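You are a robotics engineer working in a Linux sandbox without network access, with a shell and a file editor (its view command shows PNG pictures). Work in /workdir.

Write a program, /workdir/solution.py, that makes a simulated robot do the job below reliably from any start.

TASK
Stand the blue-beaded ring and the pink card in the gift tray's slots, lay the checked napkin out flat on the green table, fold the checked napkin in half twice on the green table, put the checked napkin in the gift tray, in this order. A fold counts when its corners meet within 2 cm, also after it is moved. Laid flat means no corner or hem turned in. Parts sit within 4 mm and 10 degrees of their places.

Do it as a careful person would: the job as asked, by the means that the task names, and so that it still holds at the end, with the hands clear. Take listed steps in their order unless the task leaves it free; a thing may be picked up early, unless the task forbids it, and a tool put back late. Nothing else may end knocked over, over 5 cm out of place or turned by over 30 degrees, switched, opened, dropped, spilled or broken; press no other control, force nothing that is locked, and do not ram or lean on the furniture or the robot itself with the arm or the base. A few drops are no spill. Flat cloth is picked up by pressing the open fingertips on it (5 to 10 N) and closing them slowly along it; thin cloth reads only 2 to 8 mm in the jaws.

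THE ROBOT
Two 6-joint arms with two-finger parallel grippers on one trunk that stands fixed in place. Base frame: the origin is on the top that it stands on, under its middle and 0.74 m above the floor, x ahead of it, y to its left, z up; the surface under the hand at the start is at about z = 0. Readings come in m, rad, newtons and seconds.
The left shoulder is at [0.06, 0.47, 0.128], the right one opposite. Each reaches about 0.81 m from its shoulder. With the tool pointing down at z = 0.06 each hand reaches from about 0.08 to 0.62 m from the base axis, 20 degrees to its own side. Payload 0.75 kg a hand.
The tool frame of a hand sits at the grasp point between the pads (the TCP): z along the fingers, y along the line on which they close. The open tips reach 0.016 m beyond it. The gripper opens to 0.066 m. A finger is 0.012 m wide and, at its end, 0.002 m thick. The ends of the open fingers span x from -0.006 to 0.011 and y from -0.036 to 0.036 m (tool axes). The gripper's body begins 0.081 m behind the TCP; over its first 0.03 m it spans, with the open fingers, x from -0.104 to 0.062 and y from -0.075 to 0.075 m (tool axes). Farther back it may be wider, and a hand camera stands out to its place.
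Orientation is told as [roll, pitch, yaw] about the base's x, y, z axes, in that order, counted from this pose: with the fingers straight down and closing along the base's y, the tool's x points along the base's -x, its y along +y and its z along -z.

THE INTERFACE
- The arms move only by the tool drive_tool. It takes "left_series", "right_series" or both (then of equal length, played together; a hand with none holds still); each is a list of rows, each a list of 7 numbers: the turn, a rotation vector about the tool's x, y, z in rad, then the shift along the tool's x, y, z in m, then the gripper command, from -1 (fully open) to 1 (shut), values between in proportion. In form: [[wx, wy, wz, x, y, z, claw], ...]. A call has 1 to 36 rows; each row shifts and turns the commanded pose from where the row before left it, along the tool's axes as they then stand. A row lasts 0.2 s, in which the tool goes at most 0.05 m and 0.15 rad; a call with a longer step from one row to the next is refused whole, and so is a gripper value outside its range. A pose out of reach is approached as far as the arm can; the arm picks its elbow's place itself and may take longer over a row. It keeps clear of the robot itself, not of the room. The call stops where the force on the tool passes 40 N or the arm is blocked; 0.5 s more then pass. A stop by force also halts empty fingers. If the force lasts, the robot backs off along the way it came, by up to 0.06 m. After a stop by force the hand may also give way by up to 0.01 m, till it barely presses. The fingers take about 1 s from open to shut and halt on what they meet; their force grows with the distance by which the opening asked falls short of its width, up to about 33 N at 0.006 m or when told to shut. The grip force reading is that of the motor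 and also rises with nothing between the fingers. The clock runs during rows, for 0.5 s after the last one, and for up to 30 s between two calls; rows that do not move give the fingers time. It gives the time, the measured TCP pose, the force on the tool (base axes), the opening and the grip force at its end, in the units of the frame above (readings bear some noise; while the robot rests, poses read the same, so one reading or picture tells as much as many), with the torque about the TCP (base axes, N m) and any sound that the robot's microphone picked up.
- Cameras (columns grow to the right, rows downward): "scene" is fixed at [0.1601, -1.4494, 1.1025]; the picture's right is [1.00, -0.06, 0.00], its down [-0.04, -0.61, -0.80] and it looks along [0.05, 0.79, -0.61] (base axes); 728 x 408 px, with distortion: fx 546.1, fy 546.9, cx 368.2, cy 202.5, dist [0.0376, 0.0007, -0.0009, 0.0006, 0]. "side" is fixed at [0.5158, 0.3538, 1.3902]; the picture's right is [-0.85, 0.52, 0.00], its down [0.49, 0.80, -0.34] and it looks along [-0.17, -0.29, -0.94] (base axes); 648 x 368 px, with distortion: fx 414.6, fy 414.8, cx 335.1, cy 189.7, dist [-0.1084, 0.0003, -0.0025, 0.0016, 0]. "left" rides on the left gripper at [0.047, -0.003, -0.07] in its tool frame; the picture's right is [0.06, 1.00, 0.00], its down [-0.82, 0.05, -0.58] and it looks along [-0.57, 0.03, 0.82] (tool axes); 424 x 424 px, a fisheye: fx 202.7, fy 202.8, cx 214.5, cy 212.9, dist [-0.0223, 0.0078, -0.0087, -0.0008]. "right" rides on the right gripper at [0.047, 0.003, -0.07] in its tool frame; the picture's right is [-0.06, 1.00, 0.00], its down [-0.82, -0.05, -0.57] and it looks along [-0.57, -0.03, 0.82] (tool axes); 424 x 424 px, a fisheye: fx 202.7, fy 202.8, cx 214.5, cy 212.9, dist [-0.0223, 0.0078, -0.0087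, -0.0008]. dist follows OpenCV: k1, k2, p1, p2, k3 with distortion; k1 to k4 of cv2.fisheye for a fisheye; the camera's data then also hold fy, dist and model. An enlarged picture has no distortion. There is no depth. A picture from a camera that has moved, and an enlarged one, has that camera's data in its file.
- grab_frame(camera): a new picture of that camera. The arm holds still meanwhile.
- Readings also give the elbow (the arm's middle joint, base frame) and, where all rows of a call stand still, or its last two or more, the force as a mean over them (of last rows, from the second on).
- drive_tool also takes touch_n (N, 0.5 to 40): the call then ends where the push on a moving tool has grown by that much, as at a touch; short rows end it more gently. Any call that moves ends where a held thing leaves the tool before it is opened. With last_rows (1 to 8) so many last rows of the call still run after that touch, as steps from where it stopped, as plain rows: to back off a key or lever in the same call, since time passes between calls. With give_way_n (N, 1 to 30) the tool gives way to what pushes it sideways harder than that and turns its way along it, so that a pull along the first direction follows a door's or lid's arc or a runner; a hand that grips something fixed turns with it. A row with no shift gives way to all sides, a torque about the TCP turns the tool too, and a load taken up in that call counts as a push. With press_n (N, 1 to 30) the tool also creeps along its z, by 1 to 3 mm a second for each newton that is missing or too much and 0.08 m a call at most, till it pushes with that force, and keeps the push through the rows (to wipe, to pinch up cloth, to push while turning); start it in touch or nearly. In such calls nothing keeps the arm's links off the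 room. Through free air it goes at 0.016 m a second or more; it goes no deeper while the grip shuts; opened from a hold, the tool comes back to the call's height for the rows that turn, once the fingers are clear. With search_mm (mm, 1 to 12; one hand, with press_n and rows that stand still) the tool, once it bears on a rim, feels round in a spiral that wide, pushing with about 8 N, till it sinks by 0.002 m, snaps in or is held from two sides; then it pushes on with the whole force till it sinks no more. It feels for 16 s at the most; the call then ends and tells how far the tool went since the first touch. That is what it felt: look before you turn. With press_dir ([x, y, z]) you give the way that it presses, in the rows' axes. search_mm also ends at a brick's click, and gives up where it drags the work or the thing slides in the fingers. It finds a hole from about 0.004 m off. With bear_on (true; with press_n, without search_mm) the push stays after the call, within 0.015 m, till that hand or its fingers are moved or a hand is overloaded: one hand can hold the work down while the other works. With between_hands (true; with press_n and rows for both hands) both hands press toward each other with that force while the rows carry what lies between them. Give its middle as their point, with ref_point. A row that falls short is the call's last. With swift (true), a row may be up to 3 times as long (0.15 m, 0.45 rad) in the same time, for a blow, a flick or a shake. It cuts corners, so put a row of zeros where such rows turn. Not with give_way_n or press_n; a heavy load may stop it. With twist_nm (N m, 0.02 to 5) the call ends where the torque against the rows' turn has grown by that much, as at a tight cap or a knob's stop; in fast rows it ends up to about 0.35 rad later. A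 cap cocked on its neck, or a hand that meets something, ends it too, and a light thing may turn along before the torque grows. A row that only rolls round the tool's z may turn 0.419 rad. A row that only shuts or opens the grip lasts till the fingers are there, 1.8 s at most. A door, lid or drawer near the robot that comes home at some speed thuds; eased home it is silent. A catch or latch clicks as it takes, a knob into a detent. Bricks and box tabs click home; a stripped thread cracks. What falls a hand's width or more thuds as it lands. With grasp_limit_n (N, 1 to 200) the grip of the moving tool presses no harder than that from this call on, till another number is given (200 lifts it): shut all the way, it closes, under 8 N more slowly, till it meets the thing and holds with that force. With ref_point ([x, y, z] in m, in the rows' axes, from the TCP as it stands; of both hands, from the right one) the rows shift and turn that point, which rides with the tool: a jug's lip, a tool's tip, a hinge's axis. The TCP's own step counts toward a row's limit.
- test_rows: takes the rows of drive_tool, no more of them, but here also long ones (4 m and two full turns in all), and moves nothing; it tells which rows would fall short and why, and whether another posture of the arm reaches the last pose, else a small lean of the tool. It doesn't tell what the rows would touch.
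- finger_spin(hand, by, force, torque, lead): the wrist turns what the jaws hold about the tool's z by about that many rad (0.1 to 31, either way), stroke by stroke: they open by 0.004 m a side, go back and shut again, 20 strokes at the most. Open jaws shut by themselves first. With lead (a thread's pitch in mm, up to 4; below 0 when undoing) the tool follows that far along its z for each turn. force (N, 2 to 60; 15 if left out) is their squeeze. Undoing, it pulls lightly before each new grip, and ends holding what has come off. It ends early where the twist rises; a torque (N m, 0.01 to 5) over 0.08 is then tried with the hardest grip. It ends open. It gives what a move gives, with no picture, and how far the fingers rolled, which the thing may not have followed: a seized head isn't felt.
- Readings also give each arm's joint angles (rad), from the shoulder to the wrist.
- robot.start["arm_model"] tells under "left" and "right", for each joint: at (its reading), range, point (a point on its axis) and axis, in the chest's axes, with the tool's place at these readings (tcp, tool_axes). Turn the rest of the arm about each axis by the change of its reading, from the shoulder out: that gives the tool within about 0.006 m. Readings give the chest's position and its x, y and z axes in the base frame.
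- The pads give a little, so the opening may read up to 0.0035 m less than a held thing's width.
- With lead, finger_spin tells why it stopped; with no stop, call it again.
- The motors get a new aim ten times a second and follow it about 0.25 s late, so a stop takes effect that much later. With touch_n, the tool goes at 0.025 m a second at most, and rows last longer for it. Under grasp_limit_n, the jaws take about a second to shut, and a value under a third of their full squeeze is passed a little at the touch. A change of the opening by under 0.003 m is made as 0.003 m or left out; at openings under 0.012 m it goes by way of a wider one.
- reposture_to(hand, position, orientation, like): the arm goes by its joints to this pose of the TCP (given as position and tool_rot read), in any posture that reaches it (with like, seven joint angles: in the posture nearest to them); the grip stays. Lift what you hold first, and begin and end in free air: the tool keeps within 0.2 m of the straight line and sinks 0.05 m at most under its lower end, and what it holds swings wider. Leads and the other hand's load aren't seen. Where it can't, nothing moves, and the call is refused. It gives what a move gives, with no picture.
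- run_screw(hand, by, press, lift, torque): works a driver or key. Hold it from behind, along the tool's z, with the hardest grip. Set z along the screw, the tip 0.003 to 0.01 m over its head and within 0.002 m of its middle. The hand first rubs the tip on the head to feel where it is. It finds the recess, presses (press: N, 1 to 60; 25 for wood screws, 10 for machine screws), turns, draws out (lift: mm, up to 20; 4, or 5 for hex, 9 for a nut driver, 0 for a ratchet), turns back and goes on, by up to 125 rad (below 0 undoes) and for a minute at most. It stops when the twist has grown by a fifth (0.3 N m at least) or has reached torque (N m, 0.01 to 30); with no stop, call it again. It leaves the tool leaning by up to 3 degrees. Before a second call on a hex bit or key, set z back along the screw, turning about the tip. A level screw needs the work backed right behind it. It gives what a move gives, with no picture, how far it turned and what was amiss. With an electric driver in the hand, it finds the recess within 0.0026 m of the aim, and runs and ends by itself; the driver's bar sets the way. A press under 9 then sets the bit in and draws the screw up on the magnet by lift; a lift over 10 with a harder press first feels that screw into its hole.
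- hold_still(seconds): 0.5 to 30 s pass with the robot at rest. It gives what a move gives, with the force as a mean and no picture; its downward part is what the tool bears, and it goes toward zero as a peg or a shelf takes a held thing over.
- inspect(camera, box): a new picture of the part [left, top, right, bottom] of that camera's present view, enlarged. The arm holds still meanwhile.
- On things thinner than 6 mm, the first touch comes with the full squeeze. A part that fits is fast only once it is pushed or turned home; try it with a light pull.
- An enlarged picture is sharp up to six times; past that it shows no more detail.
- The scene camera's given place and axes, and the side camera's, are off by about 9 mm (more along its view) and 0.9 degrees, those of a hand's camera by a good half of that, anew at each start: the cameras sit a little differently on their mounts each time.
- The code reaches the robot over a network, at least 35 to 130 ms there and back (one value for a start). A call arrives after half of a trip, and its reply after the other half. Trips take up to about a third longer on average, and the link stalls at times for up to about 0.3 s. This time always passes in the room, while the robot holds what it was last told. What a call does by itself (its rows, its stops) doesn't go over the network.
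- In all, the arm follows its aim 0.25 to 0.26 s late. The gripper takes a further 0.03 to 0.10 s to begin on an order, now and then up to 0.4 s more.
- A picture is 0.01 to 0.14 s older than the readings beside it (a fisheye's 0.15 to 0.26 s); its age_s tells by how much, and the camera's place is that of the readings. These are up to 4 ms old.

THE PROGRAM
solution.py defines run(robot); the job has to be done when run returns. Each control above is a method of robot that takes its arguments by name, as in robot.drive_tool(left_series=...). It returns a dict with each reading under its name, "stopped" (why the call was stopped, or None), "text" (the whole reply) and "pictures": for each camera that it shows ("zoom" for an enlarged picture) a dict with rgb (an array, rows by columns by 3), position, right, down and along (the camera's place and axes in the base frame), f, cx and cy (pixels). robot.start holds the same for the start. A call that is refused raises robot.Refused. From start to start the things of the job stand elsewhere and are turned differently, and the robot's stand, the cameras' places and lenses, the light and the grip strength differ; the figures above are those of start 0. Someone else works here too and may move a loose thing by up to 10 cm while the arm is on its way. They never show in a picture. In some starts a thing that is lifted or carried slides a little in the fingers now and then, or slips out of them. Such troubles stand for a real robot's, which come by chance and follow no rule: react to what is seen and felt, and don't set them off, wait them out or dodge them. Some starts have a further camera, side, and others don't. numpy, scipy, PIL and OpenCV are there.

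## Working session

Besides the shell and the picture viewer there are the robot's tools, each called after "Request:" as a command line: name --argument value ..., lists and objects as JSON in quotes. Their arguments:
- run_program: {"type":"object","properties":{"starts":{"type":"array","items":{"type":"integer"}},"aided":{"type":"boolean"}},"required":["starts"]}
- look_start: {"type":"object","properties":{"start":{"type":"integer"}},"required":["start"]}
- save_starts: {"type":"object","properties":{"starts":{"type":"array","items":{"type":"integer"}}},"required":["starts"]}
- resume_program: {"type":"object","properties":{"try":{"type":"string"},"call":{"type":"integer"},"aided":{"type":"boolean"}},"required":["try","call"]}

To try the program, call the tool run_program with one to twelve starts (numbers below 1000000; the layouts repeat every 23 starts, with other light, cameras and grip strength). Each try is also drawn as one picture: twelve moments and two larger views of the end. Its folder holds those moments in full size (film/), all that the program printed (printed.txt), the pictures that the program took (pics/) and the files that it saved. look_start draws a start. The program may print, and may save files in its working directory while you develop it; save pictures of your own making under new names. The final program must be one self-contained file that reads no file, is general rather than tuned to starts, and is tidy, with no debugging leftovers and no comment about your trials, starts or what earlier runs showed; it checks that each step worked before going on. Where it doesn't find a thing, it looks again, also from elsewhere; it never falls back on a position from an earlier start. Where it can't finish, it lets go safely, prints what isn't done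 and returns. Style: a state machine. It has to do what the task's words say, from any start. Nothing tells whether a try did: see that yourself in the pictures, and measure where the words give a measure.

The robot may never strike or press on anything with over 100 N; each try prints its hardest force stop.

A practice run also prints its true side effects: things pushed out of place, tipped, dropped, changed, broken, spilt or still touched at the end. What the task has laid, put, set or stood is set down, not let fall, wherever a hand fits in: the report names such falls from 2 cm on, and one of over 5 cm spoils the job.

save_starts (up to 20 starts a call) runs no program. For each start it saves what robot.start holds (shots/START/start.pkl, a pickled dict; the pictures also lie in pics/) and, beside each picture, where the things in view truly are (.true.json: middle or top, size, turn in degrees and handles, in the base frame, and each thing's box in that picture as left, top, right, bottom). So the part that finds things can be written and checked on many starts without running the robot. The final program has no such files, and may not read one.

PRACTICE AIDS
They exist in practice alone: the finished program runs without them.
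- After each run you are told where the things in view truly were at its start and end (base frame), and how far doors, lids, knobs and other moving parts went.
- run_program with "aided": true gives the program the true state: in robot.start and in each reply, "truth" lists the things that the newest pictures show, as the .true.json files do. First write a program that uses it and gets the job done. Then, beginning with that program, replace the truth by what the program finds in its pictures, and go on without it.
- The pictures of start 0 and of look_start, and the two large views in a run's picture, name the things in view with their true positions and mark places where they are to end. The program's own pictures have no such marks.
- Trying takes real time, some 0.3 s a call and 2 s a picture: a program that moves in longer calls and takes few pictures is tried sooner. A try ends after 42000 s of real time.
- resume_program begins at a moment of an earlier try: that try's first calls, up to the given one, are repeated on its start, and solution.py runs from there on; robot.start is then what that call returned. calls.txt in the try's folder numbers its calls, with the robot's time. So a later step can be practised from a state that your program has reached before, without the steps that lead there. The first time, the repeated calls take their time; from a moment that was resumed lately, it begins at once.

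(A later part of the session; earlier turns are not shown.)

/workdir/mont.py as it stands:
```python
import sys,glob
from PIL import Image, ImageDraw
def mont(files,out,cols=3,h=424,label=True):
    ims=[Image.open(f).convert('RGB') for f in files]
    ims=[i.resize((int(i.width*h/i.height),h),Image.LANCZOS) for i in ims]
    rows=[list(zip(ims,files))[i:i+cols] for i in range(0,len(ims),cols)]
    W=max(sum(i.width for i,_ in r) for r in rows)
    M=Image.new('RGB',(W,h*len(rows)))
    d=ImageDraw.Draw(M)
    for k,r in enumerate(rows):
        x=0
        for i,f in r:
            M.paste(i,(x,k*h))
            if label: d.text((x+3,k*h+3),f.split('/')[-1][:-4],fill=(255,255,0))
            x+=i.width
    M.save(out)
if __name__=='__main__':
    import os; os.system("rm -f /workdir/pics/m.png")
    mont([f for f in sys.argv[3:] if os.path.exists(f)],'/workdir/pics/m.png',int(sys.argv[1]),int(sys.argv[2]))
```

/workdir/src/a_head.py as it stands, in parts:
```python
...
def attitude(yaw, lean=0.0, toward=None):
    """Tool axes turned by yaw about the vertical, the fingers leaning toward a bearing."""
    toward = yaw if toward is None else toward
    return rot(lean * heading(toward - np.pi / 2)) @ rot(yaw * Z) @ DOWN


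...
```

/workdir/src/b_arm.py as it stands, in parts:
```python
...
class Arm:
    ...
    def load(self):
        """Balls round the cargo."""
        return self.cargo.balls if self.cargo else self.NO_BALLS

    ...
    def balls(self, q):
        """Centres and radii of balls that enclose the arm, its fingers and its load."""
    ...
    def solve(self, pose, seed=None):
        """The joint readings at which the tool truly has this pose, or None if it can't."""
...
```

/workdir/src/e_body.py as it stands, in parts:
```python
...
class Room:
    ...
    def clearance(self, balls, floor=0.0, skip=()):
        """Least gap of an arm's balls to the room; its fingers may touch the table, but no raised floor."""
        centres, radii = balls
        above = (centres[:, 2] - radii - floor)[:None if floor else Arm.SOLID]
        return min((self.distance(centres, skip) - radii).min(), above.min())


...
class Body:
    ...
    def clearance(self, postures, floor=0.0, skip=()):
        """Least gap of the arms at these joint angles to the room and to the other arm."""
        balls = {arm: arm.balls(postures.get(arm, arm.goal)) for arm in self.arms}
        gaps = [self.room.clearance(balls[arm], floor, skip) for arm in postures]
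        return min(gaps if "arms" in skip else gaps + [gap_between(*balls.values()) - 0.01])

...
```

Request:
resume_program --try "012_start6" --call 124 --aided true

```text
start 6: the program ran to its end; ended at 318 s after 77 calls; force stops 0; side effects: none; picture: runs/059_start6/film.png
truly, at the start (base frame, m): blue-beaded ring middle [0.127, 0.292, 0.038], turned 159.0 degrees; pink card middle [0.236, 0.428, 0.038], turned -68.0 degrees; checked napkin middle [0.408, 0.293, 0.024], its own corners [[0.302, 0.297, 0.009], [0.389, 0.221, 0.001], [0.391, 0.221, 0.019], [0.433, 0.418, 0.003]], 19% lying open; green table top [0.33, 0.005, 0.0], turned -90.0 degrees; gift tray top [0.305, -0.33, 0.005], turned -90.0 degrees; card stand middle [0.237, 0.429, 0.013], turned -68.0 degrees; ring block middle [0.21, 0.275, 0.015], turned -90.0 degrees; gift tray middle [0.33, -0.33, 0.016], turned -90.0 degrees
truly, at the end (base frame, m): blue-beaded ring middle [0.127, 0.292, 0.038], turned 159.0 degrees; pink card middle [0.236, 0.428, 0.038], turned -68.0 degrees; checked napkin middle [0.302, -0.314, 0.01], its own corners [[0.22, -0.247, 0.006], [0.223, -0.231, 0.006], [0.222, -0.231, 0.007], [0.217, -0.244, 0.009]], 25% lying open; green table top [0.33, 0.005, 0.0], turned -90.0 degrees; gift tray top [0.305, -0.33, 0.005], turned -90.0 degrees; gift tray middle [0.33, -0.33, 0.016], turned -90.0 degrees; fretwork pane middle [0.142, -0.7, 0.053], turned 0.0 degrees; fretwork pane middle [0.142, -0.75, 0.053], turned 0.0 degrees; ring block middle [0.21, 0.275, 0.015], turned -90.0 degrees; fretwork pane middle [0.142, -0.8, 0.053], turned 0.0 degrees; pane block middle [0.142, -0.775, 0.013], turned -90.0 degrees
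```

```bash
cd /workdir; cut -c1-220 runs/059_start6/out.txt; python mont.py 5 270 $(ls runs/059_start6/v/*.png)
```

```text
124 t193 == inspect_napkin
 127 NAP area 0.0592 dev 5 sides [345 170 345 172] folds (1, 1) | open 0.50 top 16 pairs 7 8 [ 393 -173    3] [ 386 -174    1] [390 161   4] [390 168   1]
127 t195 == place_napkin
 135 slid [221   4   5] 0.0481 [441  -3   5] 0.0474 | [173  85   4] [167  87   1] [505  77   1] [506  83   2]
136 t210 == inspect_napkin
 139 NAP area 0.0578 dev 4 sides [347 166 341 169] folds (1, 1) | open 0.50 top 16 pairs 6 7 [505  78   1] [172  85   4] [505  84   3] [166  86   1]
139 t216 == second_fold
 146 cloth ridge [331 115   9] 0.0500 [329  26   7] 0.0321 | [191  93   4] [185  95   1] [479  91   1] [479  96   4]
 149 cloth clasped [330  75  10] 0.0027 [329  26   7] 0.0325 | [200 100   4] [192 101   1] [464 103   1] [461 109   5]
 156 pinch [[-0.2, -1.1, -1.9]] [0.0024] [0.0026, 0.002]
 157 cloth both [329  75  22] 0.0026 [328 -66  13] 0.0020 | [203  91   4] [195  94   1] [464  94   1] [463  96   5]
 158 span 0.139 -> 0.141 [0.0026, 0.002]
     hang 1:[337  86  58] 0:[338  84  69] 2:[364  85  55] 3:[367  92  66] back [1. 0. 0.]
 161 laid open 0.24 top 39 worst 24 [386  97   7] [365  88   1] [382  89   1] [387  94   1] 0:[365  88   1] 1:[382  89   1] 2:[387  94   1] 3:[386  97   7]
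165 t258 == inspect_napkin
 168 NAP area 0.0295 dev 7 sides [164 175 170 177] folds (2, None) | open 0.26 top 24 worst 23 [386  91   6] [365  87   1] [382  85   1] [388  90   1]
168 t264 == place_napkin
 175 slid [303 -31   5] 0.0658 | [228  36   1] [232  52   1] [228  58   1] [227  56   5]
176 t278 == inspect_napkin
 179 NAP area 0.0298 dev 7 sides [176 165 175 175] folds (2, None) | open 0.25 top 27 worst 22 [225  54   4] [227  34   1] [230  50   1] [226  56   1]
179 t282 == stow_napkin
  tray [ 0.3299 -0.3301 -0.0067] 0.8359375
 190 cloth taken [302 -78   4] 0.0056 | [228  41   1] [231  58   1] [227  64   1] [225  59   7]
 191 pinch [[-0.4, -1.4, -3.3]] [0.0056] [0.0024]
 193 cloth drawn [ 305 -375   17] 0.0024 | [ 220 -247    6] [ 223 -232    6] [ 222 -231    7] [ 217 -245    9]
198 t313 == inspect_napkin
 201 NAP area 0.0276 dev 6 sides [166 146 174 181] folds (None, 2) | open 0.25 top 39 worst 16 [ 217 -244    9] [ 222 -231    7] [ 223 -231    6] [ 220 -247    6]
201 t317 == block_back
END 317 calls 201 ring [127 292  38] y159 t0 card [236 428  38] y-68 t2 stand [237 429  13] y-68 t0 block [210 275  15] y-90 t0 open 0.25 top 39 worst 16 [ 217 -244    9] [ 222 -231    7] [ 223 -231    6] [ 220 -247    6
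```

View /workdir/pics/m.png

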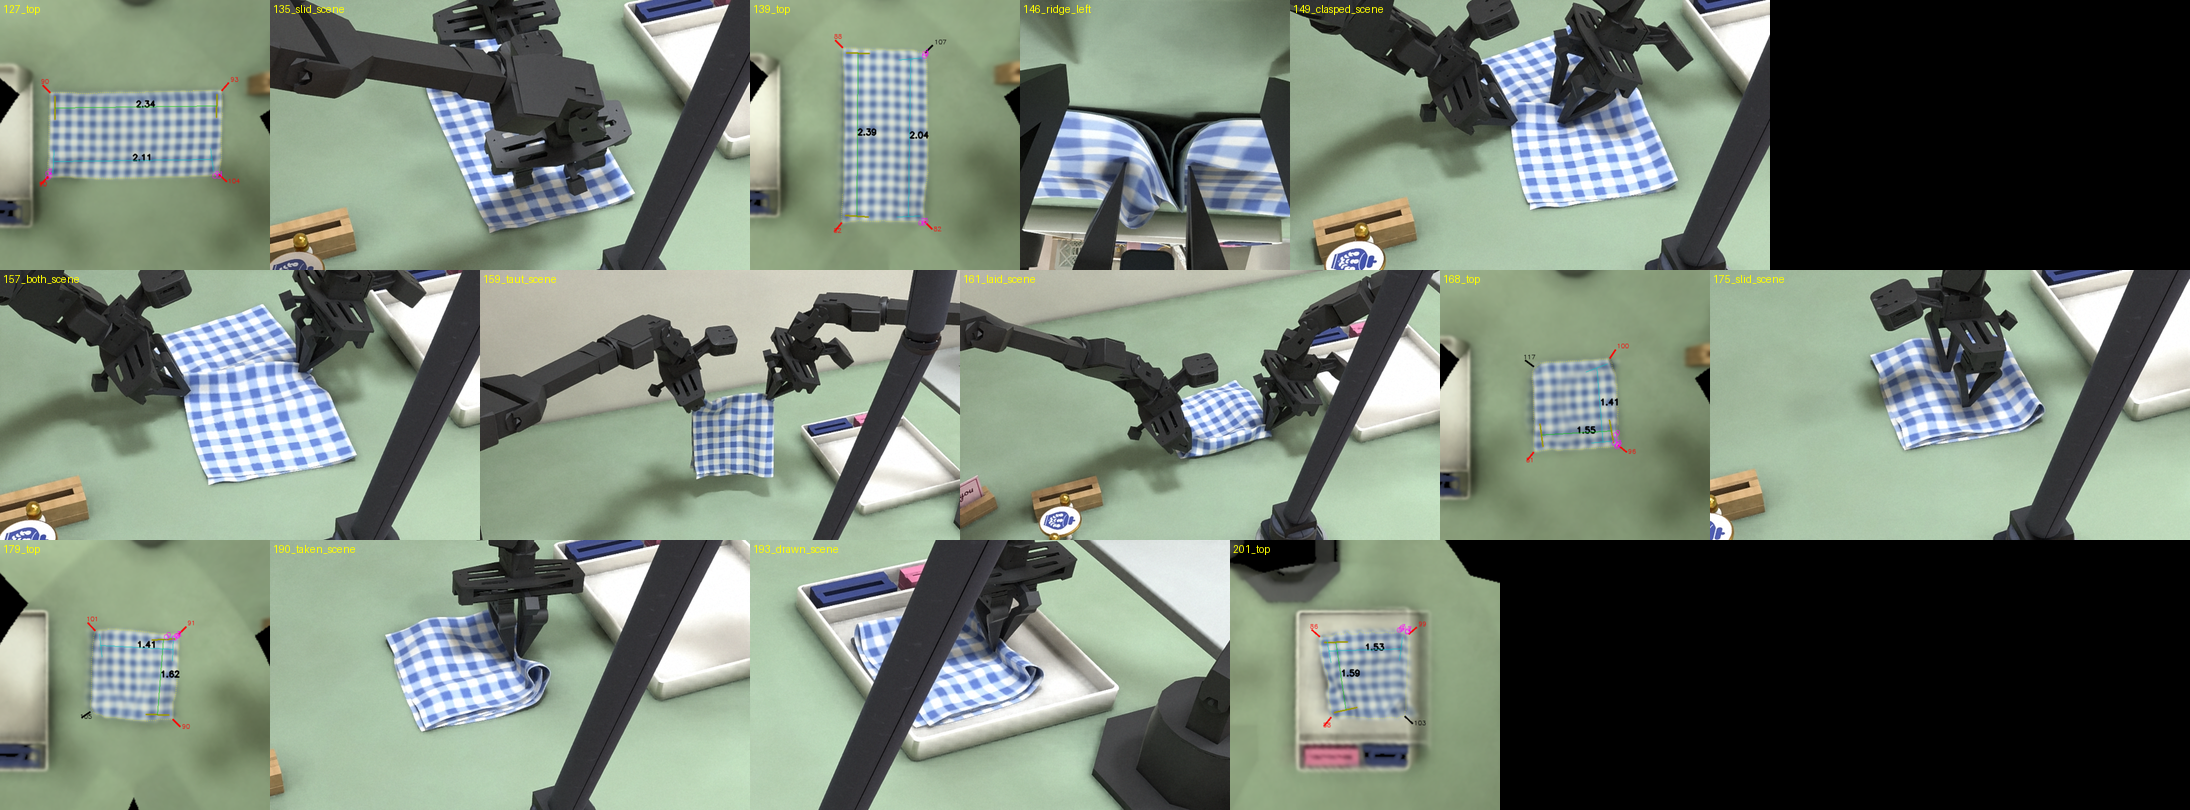

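```bash
cd /workdir && cat > /tmp/t5.py <<'E'
import sys,os; sys.path[:0]=['/workdir','/workdir/dev','/workdir/src']
from lab import *
n,start,T,b,q=pickle.load(open('/workdir/runs/012_start6/fold0.pkl','rb'))
for a in b.arms: a.cargo=None; a.berth=0.008; a.width=0.003
b.room.shoulders=[a.shoulder for a in b.arms]; L,R=b.arms; del b.room.boxes['gift tray']
print(L.limits.T)
for ll,lr in ((0.72,-0.3),(0.5,-0.3),(0.5,-0.5),(0.35,-0.3)):
 for x in (0.25,0.3,0.35):
  for z in (0.015,0.025,0.035):
    s={L:None,R:None}; best=None
    for phi in np.arange(0,1.4,0.05):
        Rr=rot(-phi*Y)
        P={L:Pose(np.array([x,0.07,z]),Rr@attitude(-np.pi/2,ll)),R:Pose(np.array([x,-0.07,z]),Rr@attitude(-np.pi/2,lr))}
        t={a:a.solve(P[a],s[a]) for a in b.arms}
        if any(v is None for v in t.values()): why='reach '+''.join(a.name[0] for a,v in t.items() if v is None); break
        if b.clearance(t)<0.003: why='room %s'%[round(b.room.clearance(a.balls(v)),3) for a,v in t.items()]; break
        s=t; best=phi
    print(ll,lr,x,z,best and round(best,2),why,s[L],s[R])
E
python /tmp/t5.py | cut -c1-200
```

```text
[[-3.0543 -1.8151  0.0349 -3.0543 -1.8326 -3.0543]
 [ 3.0543  1.2217  3.1067  3.0543  2.1991  3.0543]]
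0.72 -0.3 0.25 0.015 0.2 reach l [ 1.0216  0.191   2.2819  1.7718  0.2032 -2.2897] [ 1.1565  0.2498  2.0118 -0.1351  0.5223  2.7844]
0.72 -0.3 0.25 0.025 0.15 reach l [ 0.9991  0.1689  2.2579  1.4818  0.2481 -1.9809] [ 1.1318  0.2365  1.9823 -0.0328  0.5826  2.688 ]
0.72 -0.3 0.25 0.035 0.2 reach l [ 1.0214  0.1348  2.2672  1.4533  0.2018 -1.9637] [ 1.157   0.2092  1.9903 -0.1242  0.5842  2.7718]
0.72 -0.3 0.3 0.015 0.3 reach l [ 0.9316  0.2466  2.2117  1.835   0.2039 -2.4799] [ 1.0836  0.2944  1.9613 -0.2622  0.4848  2.7974]
0.72 -0.3 0.3 0.025 0.25 reach l [ 0.9121  0.2247  2.1856  1.5131  0.2409 -2.137 ] [ 1.0612  0.2809  1.9289 -0.1436  0.5454  2.6848]
0.72 -0.3 0.3 0.035 0.25 reach l [ 0.912   0.1989  2.1783  1.3897  0.2456 -2.0094] [ 1.0614  0.2618  1.918  -0.1379  0.5752  2.6782]
0.72 -0.3 0.35 0.015 0.4 reach l [ 0.851   0.3112  2.1294  1.9223  0.2087 -2.6841] [ 1.0146  0.3483  1.9013 -0.399   0.4428  2.8267]
0.72 -0.3 0.35 0.025 0.4 reach l [ 0.8509  0.2852  2.1242  1.7889  0.2006 -2.5475] [ 1.0148  0.3282  1.8926 -0.3784  0.4697  2.8038]
0.72 -0.3 0.35 0.035 0.35 reach l [ 0.8343  0.2649  2.0955  1.4555  0.2372 -2.1905] [ 0.9949  0.3156  1.8565 -0.247   0.5303  2.6794]
0.5 -0.3 0.25 0.015 0.25 reach lr [ 1.1204  0.1941  2.1574  0.0752  0.2262 -0.555 ] [ 1.1817  0.2447  2.0302 -0.2477  0.4984  2.8917]
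0.5 -0.3 0.25 0.025 0.3 reach r [ 1.1456  0.1662  2.1657 -0.1393  0.2275 -0.3497] [ 1.2074  0.2198  2.038  -0.3512  0.5108  2.9881]
0.5 -0.3 0.25 0.035 0.3 reach r [ 1.1455  0.1425  2.1558 -0.1203  0.2607 -0.3694] [ 1.2077  0.199   2.0272 -0.3343  0.5408  2.9686]
0.5 -0.3 0.3 0.015 0.3 reach l [ 1.0157  0.2495  2.0824  0.1525  0.2262 -0.7422] [ 1.0836  0.2944  1.9613 -0.2622  0.4848  2.7974]
0.5 -0.3 0.3 0.025 0.35 reach lr [ 1.0379  0.2215  2.0952 -0.0502  0.2143 -0.5504] [ 1.1067  0.269   1.9739 -0.368   0.4886  2.8945]
0.5 -0.3 0.3 0.035 0.4 reach lr [ 1.0603  0.1953  2.1066 -0.2664  0.2128 -0.3461] [ 1.1298  0.2453  1.9851 -0.472   0.4979  2.9888]
0.5 -0.3 0.35 0.015 0.35 reach l [ 0.9226  0.3141  1.9905  0.2187  0.232  -0.9068] [ 0.9944  0.354   1.8757 -0.2713  0.4743  2.707 ]
0.5 -0.3 0.35 0.025 0.4 reach l [ 0.9418  0.2865  2.0073  0.0412  0.2089 -0.7422] [ 1.0148  0.3282  1.8926 -0.3784  0.4697  2.8038]
0.5 -0.3 0.35 0.035 0.4 reach l [ 0.9417  0.2649  1.9985  0.039   0.2392 -0.7399] [ 1.015   0.3089  1.8829 -0.3598  0.4971  2.7829]
0.5 -0.5 0.25 0.015 0.25 reach lr [ 1.1204  0.1941  2.1574  0.0752  0.2262 -0.555 ] [1.1228 0.1973 2.1803 0.0176 0.2042 2.5937]
0.5 -0.5 0.25 0.025 0.3 reach r [ 1.1456  0.1662  2.1657 -0.1393  0.2275 -0.3497] [ 1.1482  0.169   2.189  -0.2215  0.2069  2.8243]
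0.5 -0.5 0.25 0.035 0.3 reach r [ 1.1455  0.1425  2.1558 -0.1203  0.2607 -0.3694] [ 1.1485  0.1444  2.1796 -0.195   0.2403  2.7972]
0.5 -0.5 0.3 0.015 0.3 reach lr [ 1.0157  0.2495  2.0824  0.1525  0.2262 -0.7422] [1.0164 0.2518 2.1038 0.1125 0.2054 2.3878]
0.5 -0.5 0.3 0.025 0.3 reach r [ 1.0156  0.2265  2.0739  0.1379  0.2575 -0.7271] [1.0167 0.228  2.0959 0.0961 0.2369 2.4048]
0.5 -0.5 0.3 0.035 0.35 reach r [ 1.0378  0.1988  2.0858 -0.0416  0.2463 -0.5594] [ 1.0389  0.2001  2.108  -0.1012  0.2261  2.5908]
0.5 -0.5 0.35 0.015 0.35 reach lr [ 0.9226  0.3141  1.9905  0.2187  0.232  -0.9068] [0.9221 0.3157 2.0103 0.1922 0.2131 2.2089]
0.5 -0.5 0.35 0.025 0.35 reach r [ 0.9225  0.2923  1.9825  0.1982  0.2613 -0.8856] [0.9223 0.2932 2.0029 0.1681 0.2425 2.2339]
0.5 -0.5 0.35 0.035 0.4 reach lr [ 0.9417  0.2649  1.9985  0.039   0.2392 -0.7399] [ 0.9415  0.2656  2.0191 -0.0049  0.2201  2.3937]
0.35 -0.3 0.25 0.015 0.25 reach r [ 1.164   0.231   2.0438 -0.1533  0.4427 -0.3029] [ 1.1817  0.2447  2.0302 -0.2477  0.4984  2.8917]
0.35 -0.3 0.25 0.025 0.3 reach r [ 1.1894  0.2056  2.0516 -0.2685  0.4527 -0.1959] [ 1.2074  0.2198  2.038  -0.3512  0.5108  2.9881]
0.35 -0.3 0.25 0.035 0.3 reach r [ 1.1893  0.1848  2.0406 -0.2517  0.4833 -0.2149] [ 1.2077  0.199   2.0272 -0.3343  0.5408  2.9686]
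0.35 -0.3 0.3 0.015 0.35 reach r [ 1.0884  0.2778  1.9962 -0.2935  0.4024 -0.2783] [ 1.1064  0.2899  1.9831 -0.3881  0.4604  2.917 ]
0.35 -0.3 0.3 0.025 0.35 reach r [ 1.0883  0.2567  1.9869 -0.2738  0.4314 -0.3001] [ 1.1067  0.269   1.9739 -0.368   0.4886  2.8945]
0.35 -0.3 0.3 0.035 0.4 reach r [ 1.1112  0.2326  1.998  -0.3896  0.4382 -0.195 ] [ 1.1298  0.2453  1.9851 -0.472   0.4979  2.9888]
0.35 -0.3 0.35 0.015 0.45 reach r [ 1.0168  0.3341  1.9384 -0.4522  0.3589 -0.2286] [ 1.0349  0.3448  1.9258 -0.5434  0.4193  2.9639]
0.35 -0.3 0.35 0.025 0.45 reach r [ 1.0167  0.3133  1.93   -0.4207  0.3851 -0.2627] [ 1.0351  0.3241  1.9176 -0.5137  0.4446  2.9311]
0.35 -0.3 0.35 0.035 0.45 reach r [ 1.0166  0.2933  1.9206 -0.393   0.4119 -0.2931] [ 1.0353  0.3041  1.9082 -0.4869  0.4706  2.9013]
```

```bash
cd /workdir; wc -l src/*.py dev/*.py; cat src/a_head.py; cat src/b_arm.py
```

```text
   135 src/a_head.py
   198 src/b_arm.py
   127 src/c_picture.py
   166 src/d_calib.py
   251 src/e_body.py
   176 src/f_map.py
   306 src/f_things.py
   460 src/g_cloth.py
   493 src/h_parts.py
   308 src/i_job.py
    83 dev/aided.py
    46 dev/base.py
    23 dev/build.py
    58 dev/cam.py
    34 dev/dry.py
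     5 dev/drylab.py
    61 dev/edgefit.py
    42 dev/exp.py
    36 dev/fake.py
    77 dev/fingerfit.py
    17 dev/fric.py
    23 dev/gf2.py
    43 dev/glob_fit.py
    43 dev/harness.py
    68 dev/job.py
    25 dev/kin.py
    71 dev/lab.py
    41 dev/parts.py
    19 dev/sum.py
    20 dev/t_cal.py
    11 dev/t_col.py
    20 dev/t_col2.py
    13 dev/t_col3.py
    29 dev/t_dims.py
     6 dev/t_find.py
     9 dev/t_fing.py
    13 dev/t_fit.py
     8 dev/t_grain.py
    28 dev/t_lie2.py
    23 dev/t_lie_grasp.py
    21 dev/t_lying.py
     7 dev/t_map.py
    18 dev/t_near.py
    16 dev/t_pat.py
    10 dev/t_plan.py
    19 dev/t_reach.py
    22 dev/t_rect.py
     8 dev/t_view.py
    17 dev/test_calib_offline.py
    21 dev/two.py
  3774 total
"""Pack the gift tray: ring and card into their slots, napkin spread, folded twice and laid in.

Lengths are in metres and angles in radians, all in the base frame unless a name says otherwise.
A hand's pose has the tool's axes and lies between the fingertips.
"""
import itertools
from collections import Counter, namedtuple

import cv2
import numpy as np
from scipy import ndimage
from scipy.optimize import least_squares
from scipy.spatial.transform import Rotation

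X, Y, Z = np.eye(3)
OPEN = 0.066                                # widest opening of the jaws
TIP = np.array([0.0035, 0.0, 0.016])        # middle of the fingertips, in the tool frame
DOWN = np.diag([-1.0, 1.0, -1.0])           # tool axes with the fingers straight down


HOOK = [lambda *a, **k: None]  # dev
LOG = lambda *a, **k: HOOK[0](*a, **k)  # dev


class Trouble(Exception):
    """A step did not work out."""


class Unseen(Trouble):
    """A thing is not in the pictures."""


class NoWay(Trouble):
    """A move was not made, for lack of reach or room."""


class Stopped(Trouble):
    """The robot ended a move early."""


class Lost(Stopped):
    """What a hand held has left it."""


# ---------------------------------------------------------------------------- geometry

Pose = namedtuple("Pose", "p R")


def norm(v):
    return np.linalg.norm(v, axis=-1)


def unit(v):
    v = np.asarray(v, float)
    return v / np.maximum(norm(v), 1e-12)[..., None]


def rot(w):
    return cv2.Rodrigues(np.asarray(w, float))[0]


def rotvec(R):
    return Rotation.from_matrix(R).as_rotvec()


def nearest_rotation(M):
    u, _, v = np.linalg.svd(M)
    return u @ v


def wrap(angle, period=2 * np.pi):
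    return (angle + period / 2) % period - period / 2


def heading(angle):
    return np.array([np.cos(angle), np.sin(angle), 0.0])


def bearing(v):
    return np.arctan2(v[1], v[0])


def at_height(p, z):
    return np.array([p[0], p[1], z], float)


def attitude(yaw, lean=0.0, toward=None):
    """Tool axes turned by yaw about the vertical, the fingers leaning toward a bearing."""
    toward = yaw if toward is None else toward
    return rot(lean * heading(toward - np.pi / 2)) @ rot(yaw * Z) @ DOWN


def yaw_of(R):
    """The yaw that attitude() takes to give these axes."""
    M = R @ DOWN
    return np.arctan2(M[1, 0] - M[0, 1], M[0, 0] + M[1, 1])


def compose(a, b):
    """Pose b, told in a's axes, in the frame that a is told in."""
    return Pose(a.p + a.R @ b.p, a.R @ b.R)


def inverse(a):
    return Pose(-a.R.T @ a.p, a.R.T)


def shifted(pose, by):
    return Pose(pose.p + by, pose.R)


def backed(pose, by):
    """A hand's pose, drawn back along its fingers."""
    return shifted(pose, -by * pose.R[:, 2])


def blend(a, b, t):
    return Pose(a.p + (b.p - a.p) * t, rot(rotvec(b.R @ a.R.T) * t) @ a.R)


def outside(beyond):
    """Distance from a solid, given how far a point lies beyond its faces."""
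    return norm(np.maximum(beyond, 0)) + np.minimum(beyond.max(-1), 0)


def drum_distance(centre, size, points):
    """Distance from an upright drum of some radius and height."""
    return outside(np.stack([norm((points - centre)[..., :2]), points[..., 2]], -1) - size)


def rectangle(centre, yaw, size, z):
    """Corners, counter-clockwise, of a level rectangle whose first side runs along yaw."""
    signs = np.array([[-1, -1], [1, -1], [1, 1], [-1, 1]]) * np.asarray(size) / 2
    return at_height(centre, z) + signs @ [heading(yaw), heading(yaw + np.pi / 2)]
from a_head import *

# ---------------------------------------------------------------------------- arms


class Arm:
    """One arm: its kinematics, the errors of its readings, and what it was last told."""

    JOINTS = [0, 1, 3, 4, 5, 6]
    # Spread of the errors: joint zeros, place and tilt of the base, place and turn of the camera.
    SPREAD = np.array([0.03] * 6 + [0.003] * 3 + [0.003] * 2 + [0.006] * 3 + [0.007] * 3)
    STIFFNESS = np.array([200.0, 400.0, 190.0, 50.0, 50.0, 20.0])       # of the joints, N m per rad
    # Balls that enclose the gripper's body and camera: x, y, z from the fingertips, and radius.
    HAND = np.array([[0.045, 0.0, -0.09, 0.025], [-0.09, 0.0, -0.112, 0.022], [-0.045, 0.0, -0.125, 0.035],
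                     [0.0, 0.055, -0.12, 0.03], [0.0, -0.055, -0.12, 0.03], [0.0, 0.0, -0.14, 0.045]])
    FINGER = np.array([[-0.005, 0.016, -0.068, 0.026], [-0.003, 0.011, -0.04, 0.018], [-0.001, 0.005, -0.015, 0.011]])
    SOLID = 16                                                          # so many balls come before the fingers'
    NO_BALLS = np.zeros((0, 4))
    # The robot keeps these balls of the hand out of a drum of this radius and height round the arm's base.
    ENVELOPE = np.array([[x, side * y, z, radius] for side in (1, -1) for x, y, z, radius in (
        (-0.006, 0.034, -0.054, 0.023), (-0.067, 0.028, -0.117, 0.022), (0.029, 0.038, -0.102, 0.024))])
    DRUM = np.array([0.117, 0.083])

    def __init__(self, start, name):
        self.name = name
        self.side = 1 if name == "left" else -1
        model = start["arm_model"][name]
        chest, axes = np.array(start["chest position"]), np.array(start["chest axes"])
        self.zero = np.array(model["at"])[self.JOINTS]
        self.limits = np.array(model["range"])[self.JOINTS]
        self.points = np.array(model["point"])[self.JOINTS] @ axes + chest
        self.axes = unit(np.array(model["axis"])[self.JOINTS] @ axes)
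        R = nearest_rotation((np.array(model["tool_axes"]) @ axes).T)
        self.tool = Pose(np.array(model["tcp"]) @ axes + chest + R @ TIP, R)
        self.shoulder = self.points[1]
        self.errors = np.zeros(len(self.SPREAD))
        self.read(start)
        self.mount = compose(inverse(self.reading), camera_pose(start["pictures"][name]))
        self.bias, self.push = np.zeros(6), np.zeros(3)
        self.berth = 0.008                  # that the hand gives the drum
        self.cargo = None                   # the rigid thing in the hand
        self.width = OPEN if self.gap > OPEN - 0.003 else self.gap
        self.take_reading_as_command()

    def read(self, reply):
        R = Rotation.from_euler("xyz", reply[self.name + "_tool_rot"]).as_matrix() @ DOWN
        self.reading = Pose(reply[self.name + "_position"] + R @ TIP, R)
        self.q = self.joints_of(self.reading, np.array(reply[self.name + "_joint angles"])[self.JOINTS])
        self.gap = reply[self.name + "_grip_width"]
        self.force = np.array(reply.get(self.name + "_mean force", reply[self.name + "_force"]))

    def take_reading_as_command(self):
        self.command, self.goal, self.way = self.reading, self.q, np.zeros(6)

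    def chain(self, q):
        """Tool pose, and a point and the direction of each joint's axis, at these joint angles."""
        R, t = np.eye(3), np.zeros(3)
        points, axes = np.empty((6, 3)), np.empty((6, 3))
        for j in range(6):
            points[j], axes[j] = R @ self.points[j] + t, R @ self.axes[j]
            R = R @ rot(self.axes[j] * (q[j] - self.zero[j]))
            t = points[j] - R @ self.points[j]
        return Pose(R @ self.tool.p + t, R @ self.tool.R), points, axes

    def invert(self, pose, seed):
        """Joint angles next to the seed that come nearest to a pose, and by how much they miss it."""
        q = np.array(seed, float)
        for _ in range(25):
            (p, R), points, axes = self.chain(q)
            miss = np.r_[pose.p - p, 0.2 * rotvec(pose.R @ R.T)]
            if norm(miss) < 1e-6:
                break
            J = np.r_[np.cross(axes, p - points).T, 0.2 * axes.T]
            step = np.linalg.solve(J.T @ J + 1e-6 * np.eye(6), J.T @ miss)
            q += step * min(1.0, 0.5 / np.abs(step).max())
        return q, norm(miss)

    def joints_of(self, reading, seed):
        q, miss = self.invert(reading, seed)
        return q if miss < 1e-4 and np.abs(q - seed).max() < 0.005 else np.array(seed)

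    def pose_at(self, q, errors=None):
        """Where the tool truly is when the joints read q."""
        e = self.errors if errors is None else errors
        p, R = self.chain(q + e[:6])[0]
        tilt = rot([e[9], e[10], 0.0])
        return Pose(self.shoulder + tilt @ (p - self.shoulder) + e[6:9], tilt @ R)

    def mount_with(self, errors):
        return Pose(self.mount.p + errors[11:14], rot(errors[14:17]) @ self.mount.R)

    def camera_at(self, q, errors=None):
        e = self.errors if errors is None else errors
        return compose(self.pose_at(q, e), self.mount_with(e))

    @property
    def parked(self):
        """Joint angles at which the arm is out of the other one's way."""
        return self.solve(self.upright(np.array([0.34, 0.44 * self.side, 0.24]), -0.5 * self.side))

    @property
    def load(self):
        """Balls round the cargo."""
        return self.cargo.balls if self.cargo else self.NO_BALLS

    @property
    def pose(self):
        return self.pose_at(self.q)

    @property
    def aim(self):
        return self.pose_at(self.goal)

    def balls(self, q):
        """Centres and radii of balls that enclose the arm, its fingers and its load."""
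        (p, R), points, axes = self.chain(q + self.errors[:6])
        shoulder, elbow, wrist = points[[1, 2, 4]]
        knee = elbow + 0.06 * np.sign(self.axes[1] @ np.cross(self.tool.p - self.shoulder, Z)) * unit(
            np.cross(axes[1], elbow - shoulder))
        finger = self.FINGER + [0, self.width / 2, 0, 0]
        hand = np.r_[self.HAND, finger, finger * [1, -1, 1, 1], self.load]
        centres = np.r_[np.linspace(shoulder, knee, 5)[1:], np.linspace(elbow, wrist, 6), p + hand[:, :3] @ R.T]
        return centres, np.r_[[0.045] * 10, hand[:, 3]]

    def posture_for(self, pose):
        """A first guess of the joint angles: elbow up, forearm unrolled, wrist bent down."""
        out = pose.p - 0.216 * pose.R[:, 2] - self.shoulder
        sense = self.axes[0, 2]
        q = np.array([sense * bearing(out), 0.0, 1.5, 0.0, 1.5, 0.0])
        R = self.chain(q)[0].R
        swing = np.cross(R[:, 2], pose.R[:, 2])
        R = rot(unit(swing) * np.arctan2(norm(swing), R[:, 2] @ pose.R[:, 2])) @ R
        q[5] = np.sign(self.axes[5] @ self.tool.R[:, 2]) * rotvec(R.T @ pose.R)[2]
        return q

    def solve(self, pose, seed=None):
        """The joint readings at which the tool truly has this pose, or None if it can't."""
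        e = self.errors
        untilt = rot([-e[9], -e[10], 0.0])
        ideal = Pose(self.shoulder + untilt @ (pose.p - self.shoulder - e[6:9]), untilt @ pose.R)
        q, miss = self.invert(ideal, self.posture_for(ideal) if seed is None else seed + e[:6])
        q -= e[:6]
        if seed is None:
            q[5] = wrap(q[5])
        return q if miss < 1e-4 and self.margin(q) > 0 else None

    def upright(self, tip, yaw, least=0.0):
        """The pose at a point that leans outward no more than the arm needs to reach it."""
        upper, fore, hand = norm(np.diff([self.shoulder, self.points[2], self.points[4], self.tool.p], axis=0))
        out, leans = tip - self.shoulder, np.arange(least, 1.75, 0.02)
        far, high = norm(out[:2]) - hand * np.sin(leans), out[2] + hand * np.cos(leans)
        span = np.hypot(far, high)
        dip = np.arccos(np.clip((span ** 2 + fore ** 2 - upper ** 2) / (2 * span * fore), -1, 1))
        bend = np.pi / 2 - leans + np.arctan2(high, far) - dip
        strain = np.maximum(span - upper - fore + 0.036, 0) * 30 + np.maximum(bend - self.limits[4, 1] + 0.2, 0)
        return Pose(np.asarray(tip, float), attitude(yaw, leans[np.argmin(strain + 0.3 * leans)], bearing(out)))

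    def margin(self, q):
        """How far a posture is from the joints' ends, a straight elbow, a straight wrist and the arm's base."""
        ends = min((q - self.limits[:, 0]).min(), (self.limits[:, 1] - q).min()) - 0.05
        p, R = self.chain(q)[0]
        base = drum_distance(self.shoulder, self.DRUM, p + self.ENVELOPE[:, :3] @ R.T) - self.ENVELOPE[:, 3]
        return min(ends, q[2] - 0.4, q[4] - 0.2, 20 * (base.min() - self.berth))

    def lead(self, q):
        """By how much the joints' command has to lead them against sag and friction, and to push."""
        (p, _), points, axes = self.chain(q)
        reach = norm((points[4] - self.shoulder)[:2])
        sag = np.array([0.0, -0.05 * reach, -0.0045, 0.0, -0.0015, 0.0])
        friction = np.array([0.0033, 0.009 + 0.018 * reach, 0.006, 0.0025, 0.003, 0.005])
        return self.bias + sag + self.way * friction + np.cross(axes, p - points) @ self.push / self.STIFFNESS

    def learn(self):
        """At rest in free air: take up a part of what the joints that moved fell short of their goal."""
        short = 0.6 * np.clip(self.goal - self.q, -0.02, 0.02) * (np.abs(self.way) == 1)
        self.bias, self.goal = self.bias + short, self.goal - short

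    def order(self, q, width):
        """The pose to command next, so that the joints go to q, and the gripper's value for this width."""
        self.way = np.clip(self.way + (q - self.goal) / 0.001, -1, 1)
        self.goal, self.width = q, width
        self.command = self.chain(q + self.lead(q))[0]
        return self.command, np.clip(1 - 2 * width / OPEN, -1, 1)


def drive_row(old, new, claw):
    shift, turn = compose(inverse(old), new)
    return [float(v) for v in np.r_[rotvec(turn), shift + TIP - turn @ TIP, claw]]


def rows_between(a, b, step, turn):
    """How many rows it takes from one pose to another."""
    return int(max(1, np.ceil(norm(b.p - a.p) / step), np.ceil(norm(rotvec(b.R @ a.R.T)) / turn)))


def camera_pose(data):
    axes = np.array([data["right"], data["down"], data["along"]], float)
    return Pose(np.array(data["position"], float), nearest_rotation(axes.T))
```

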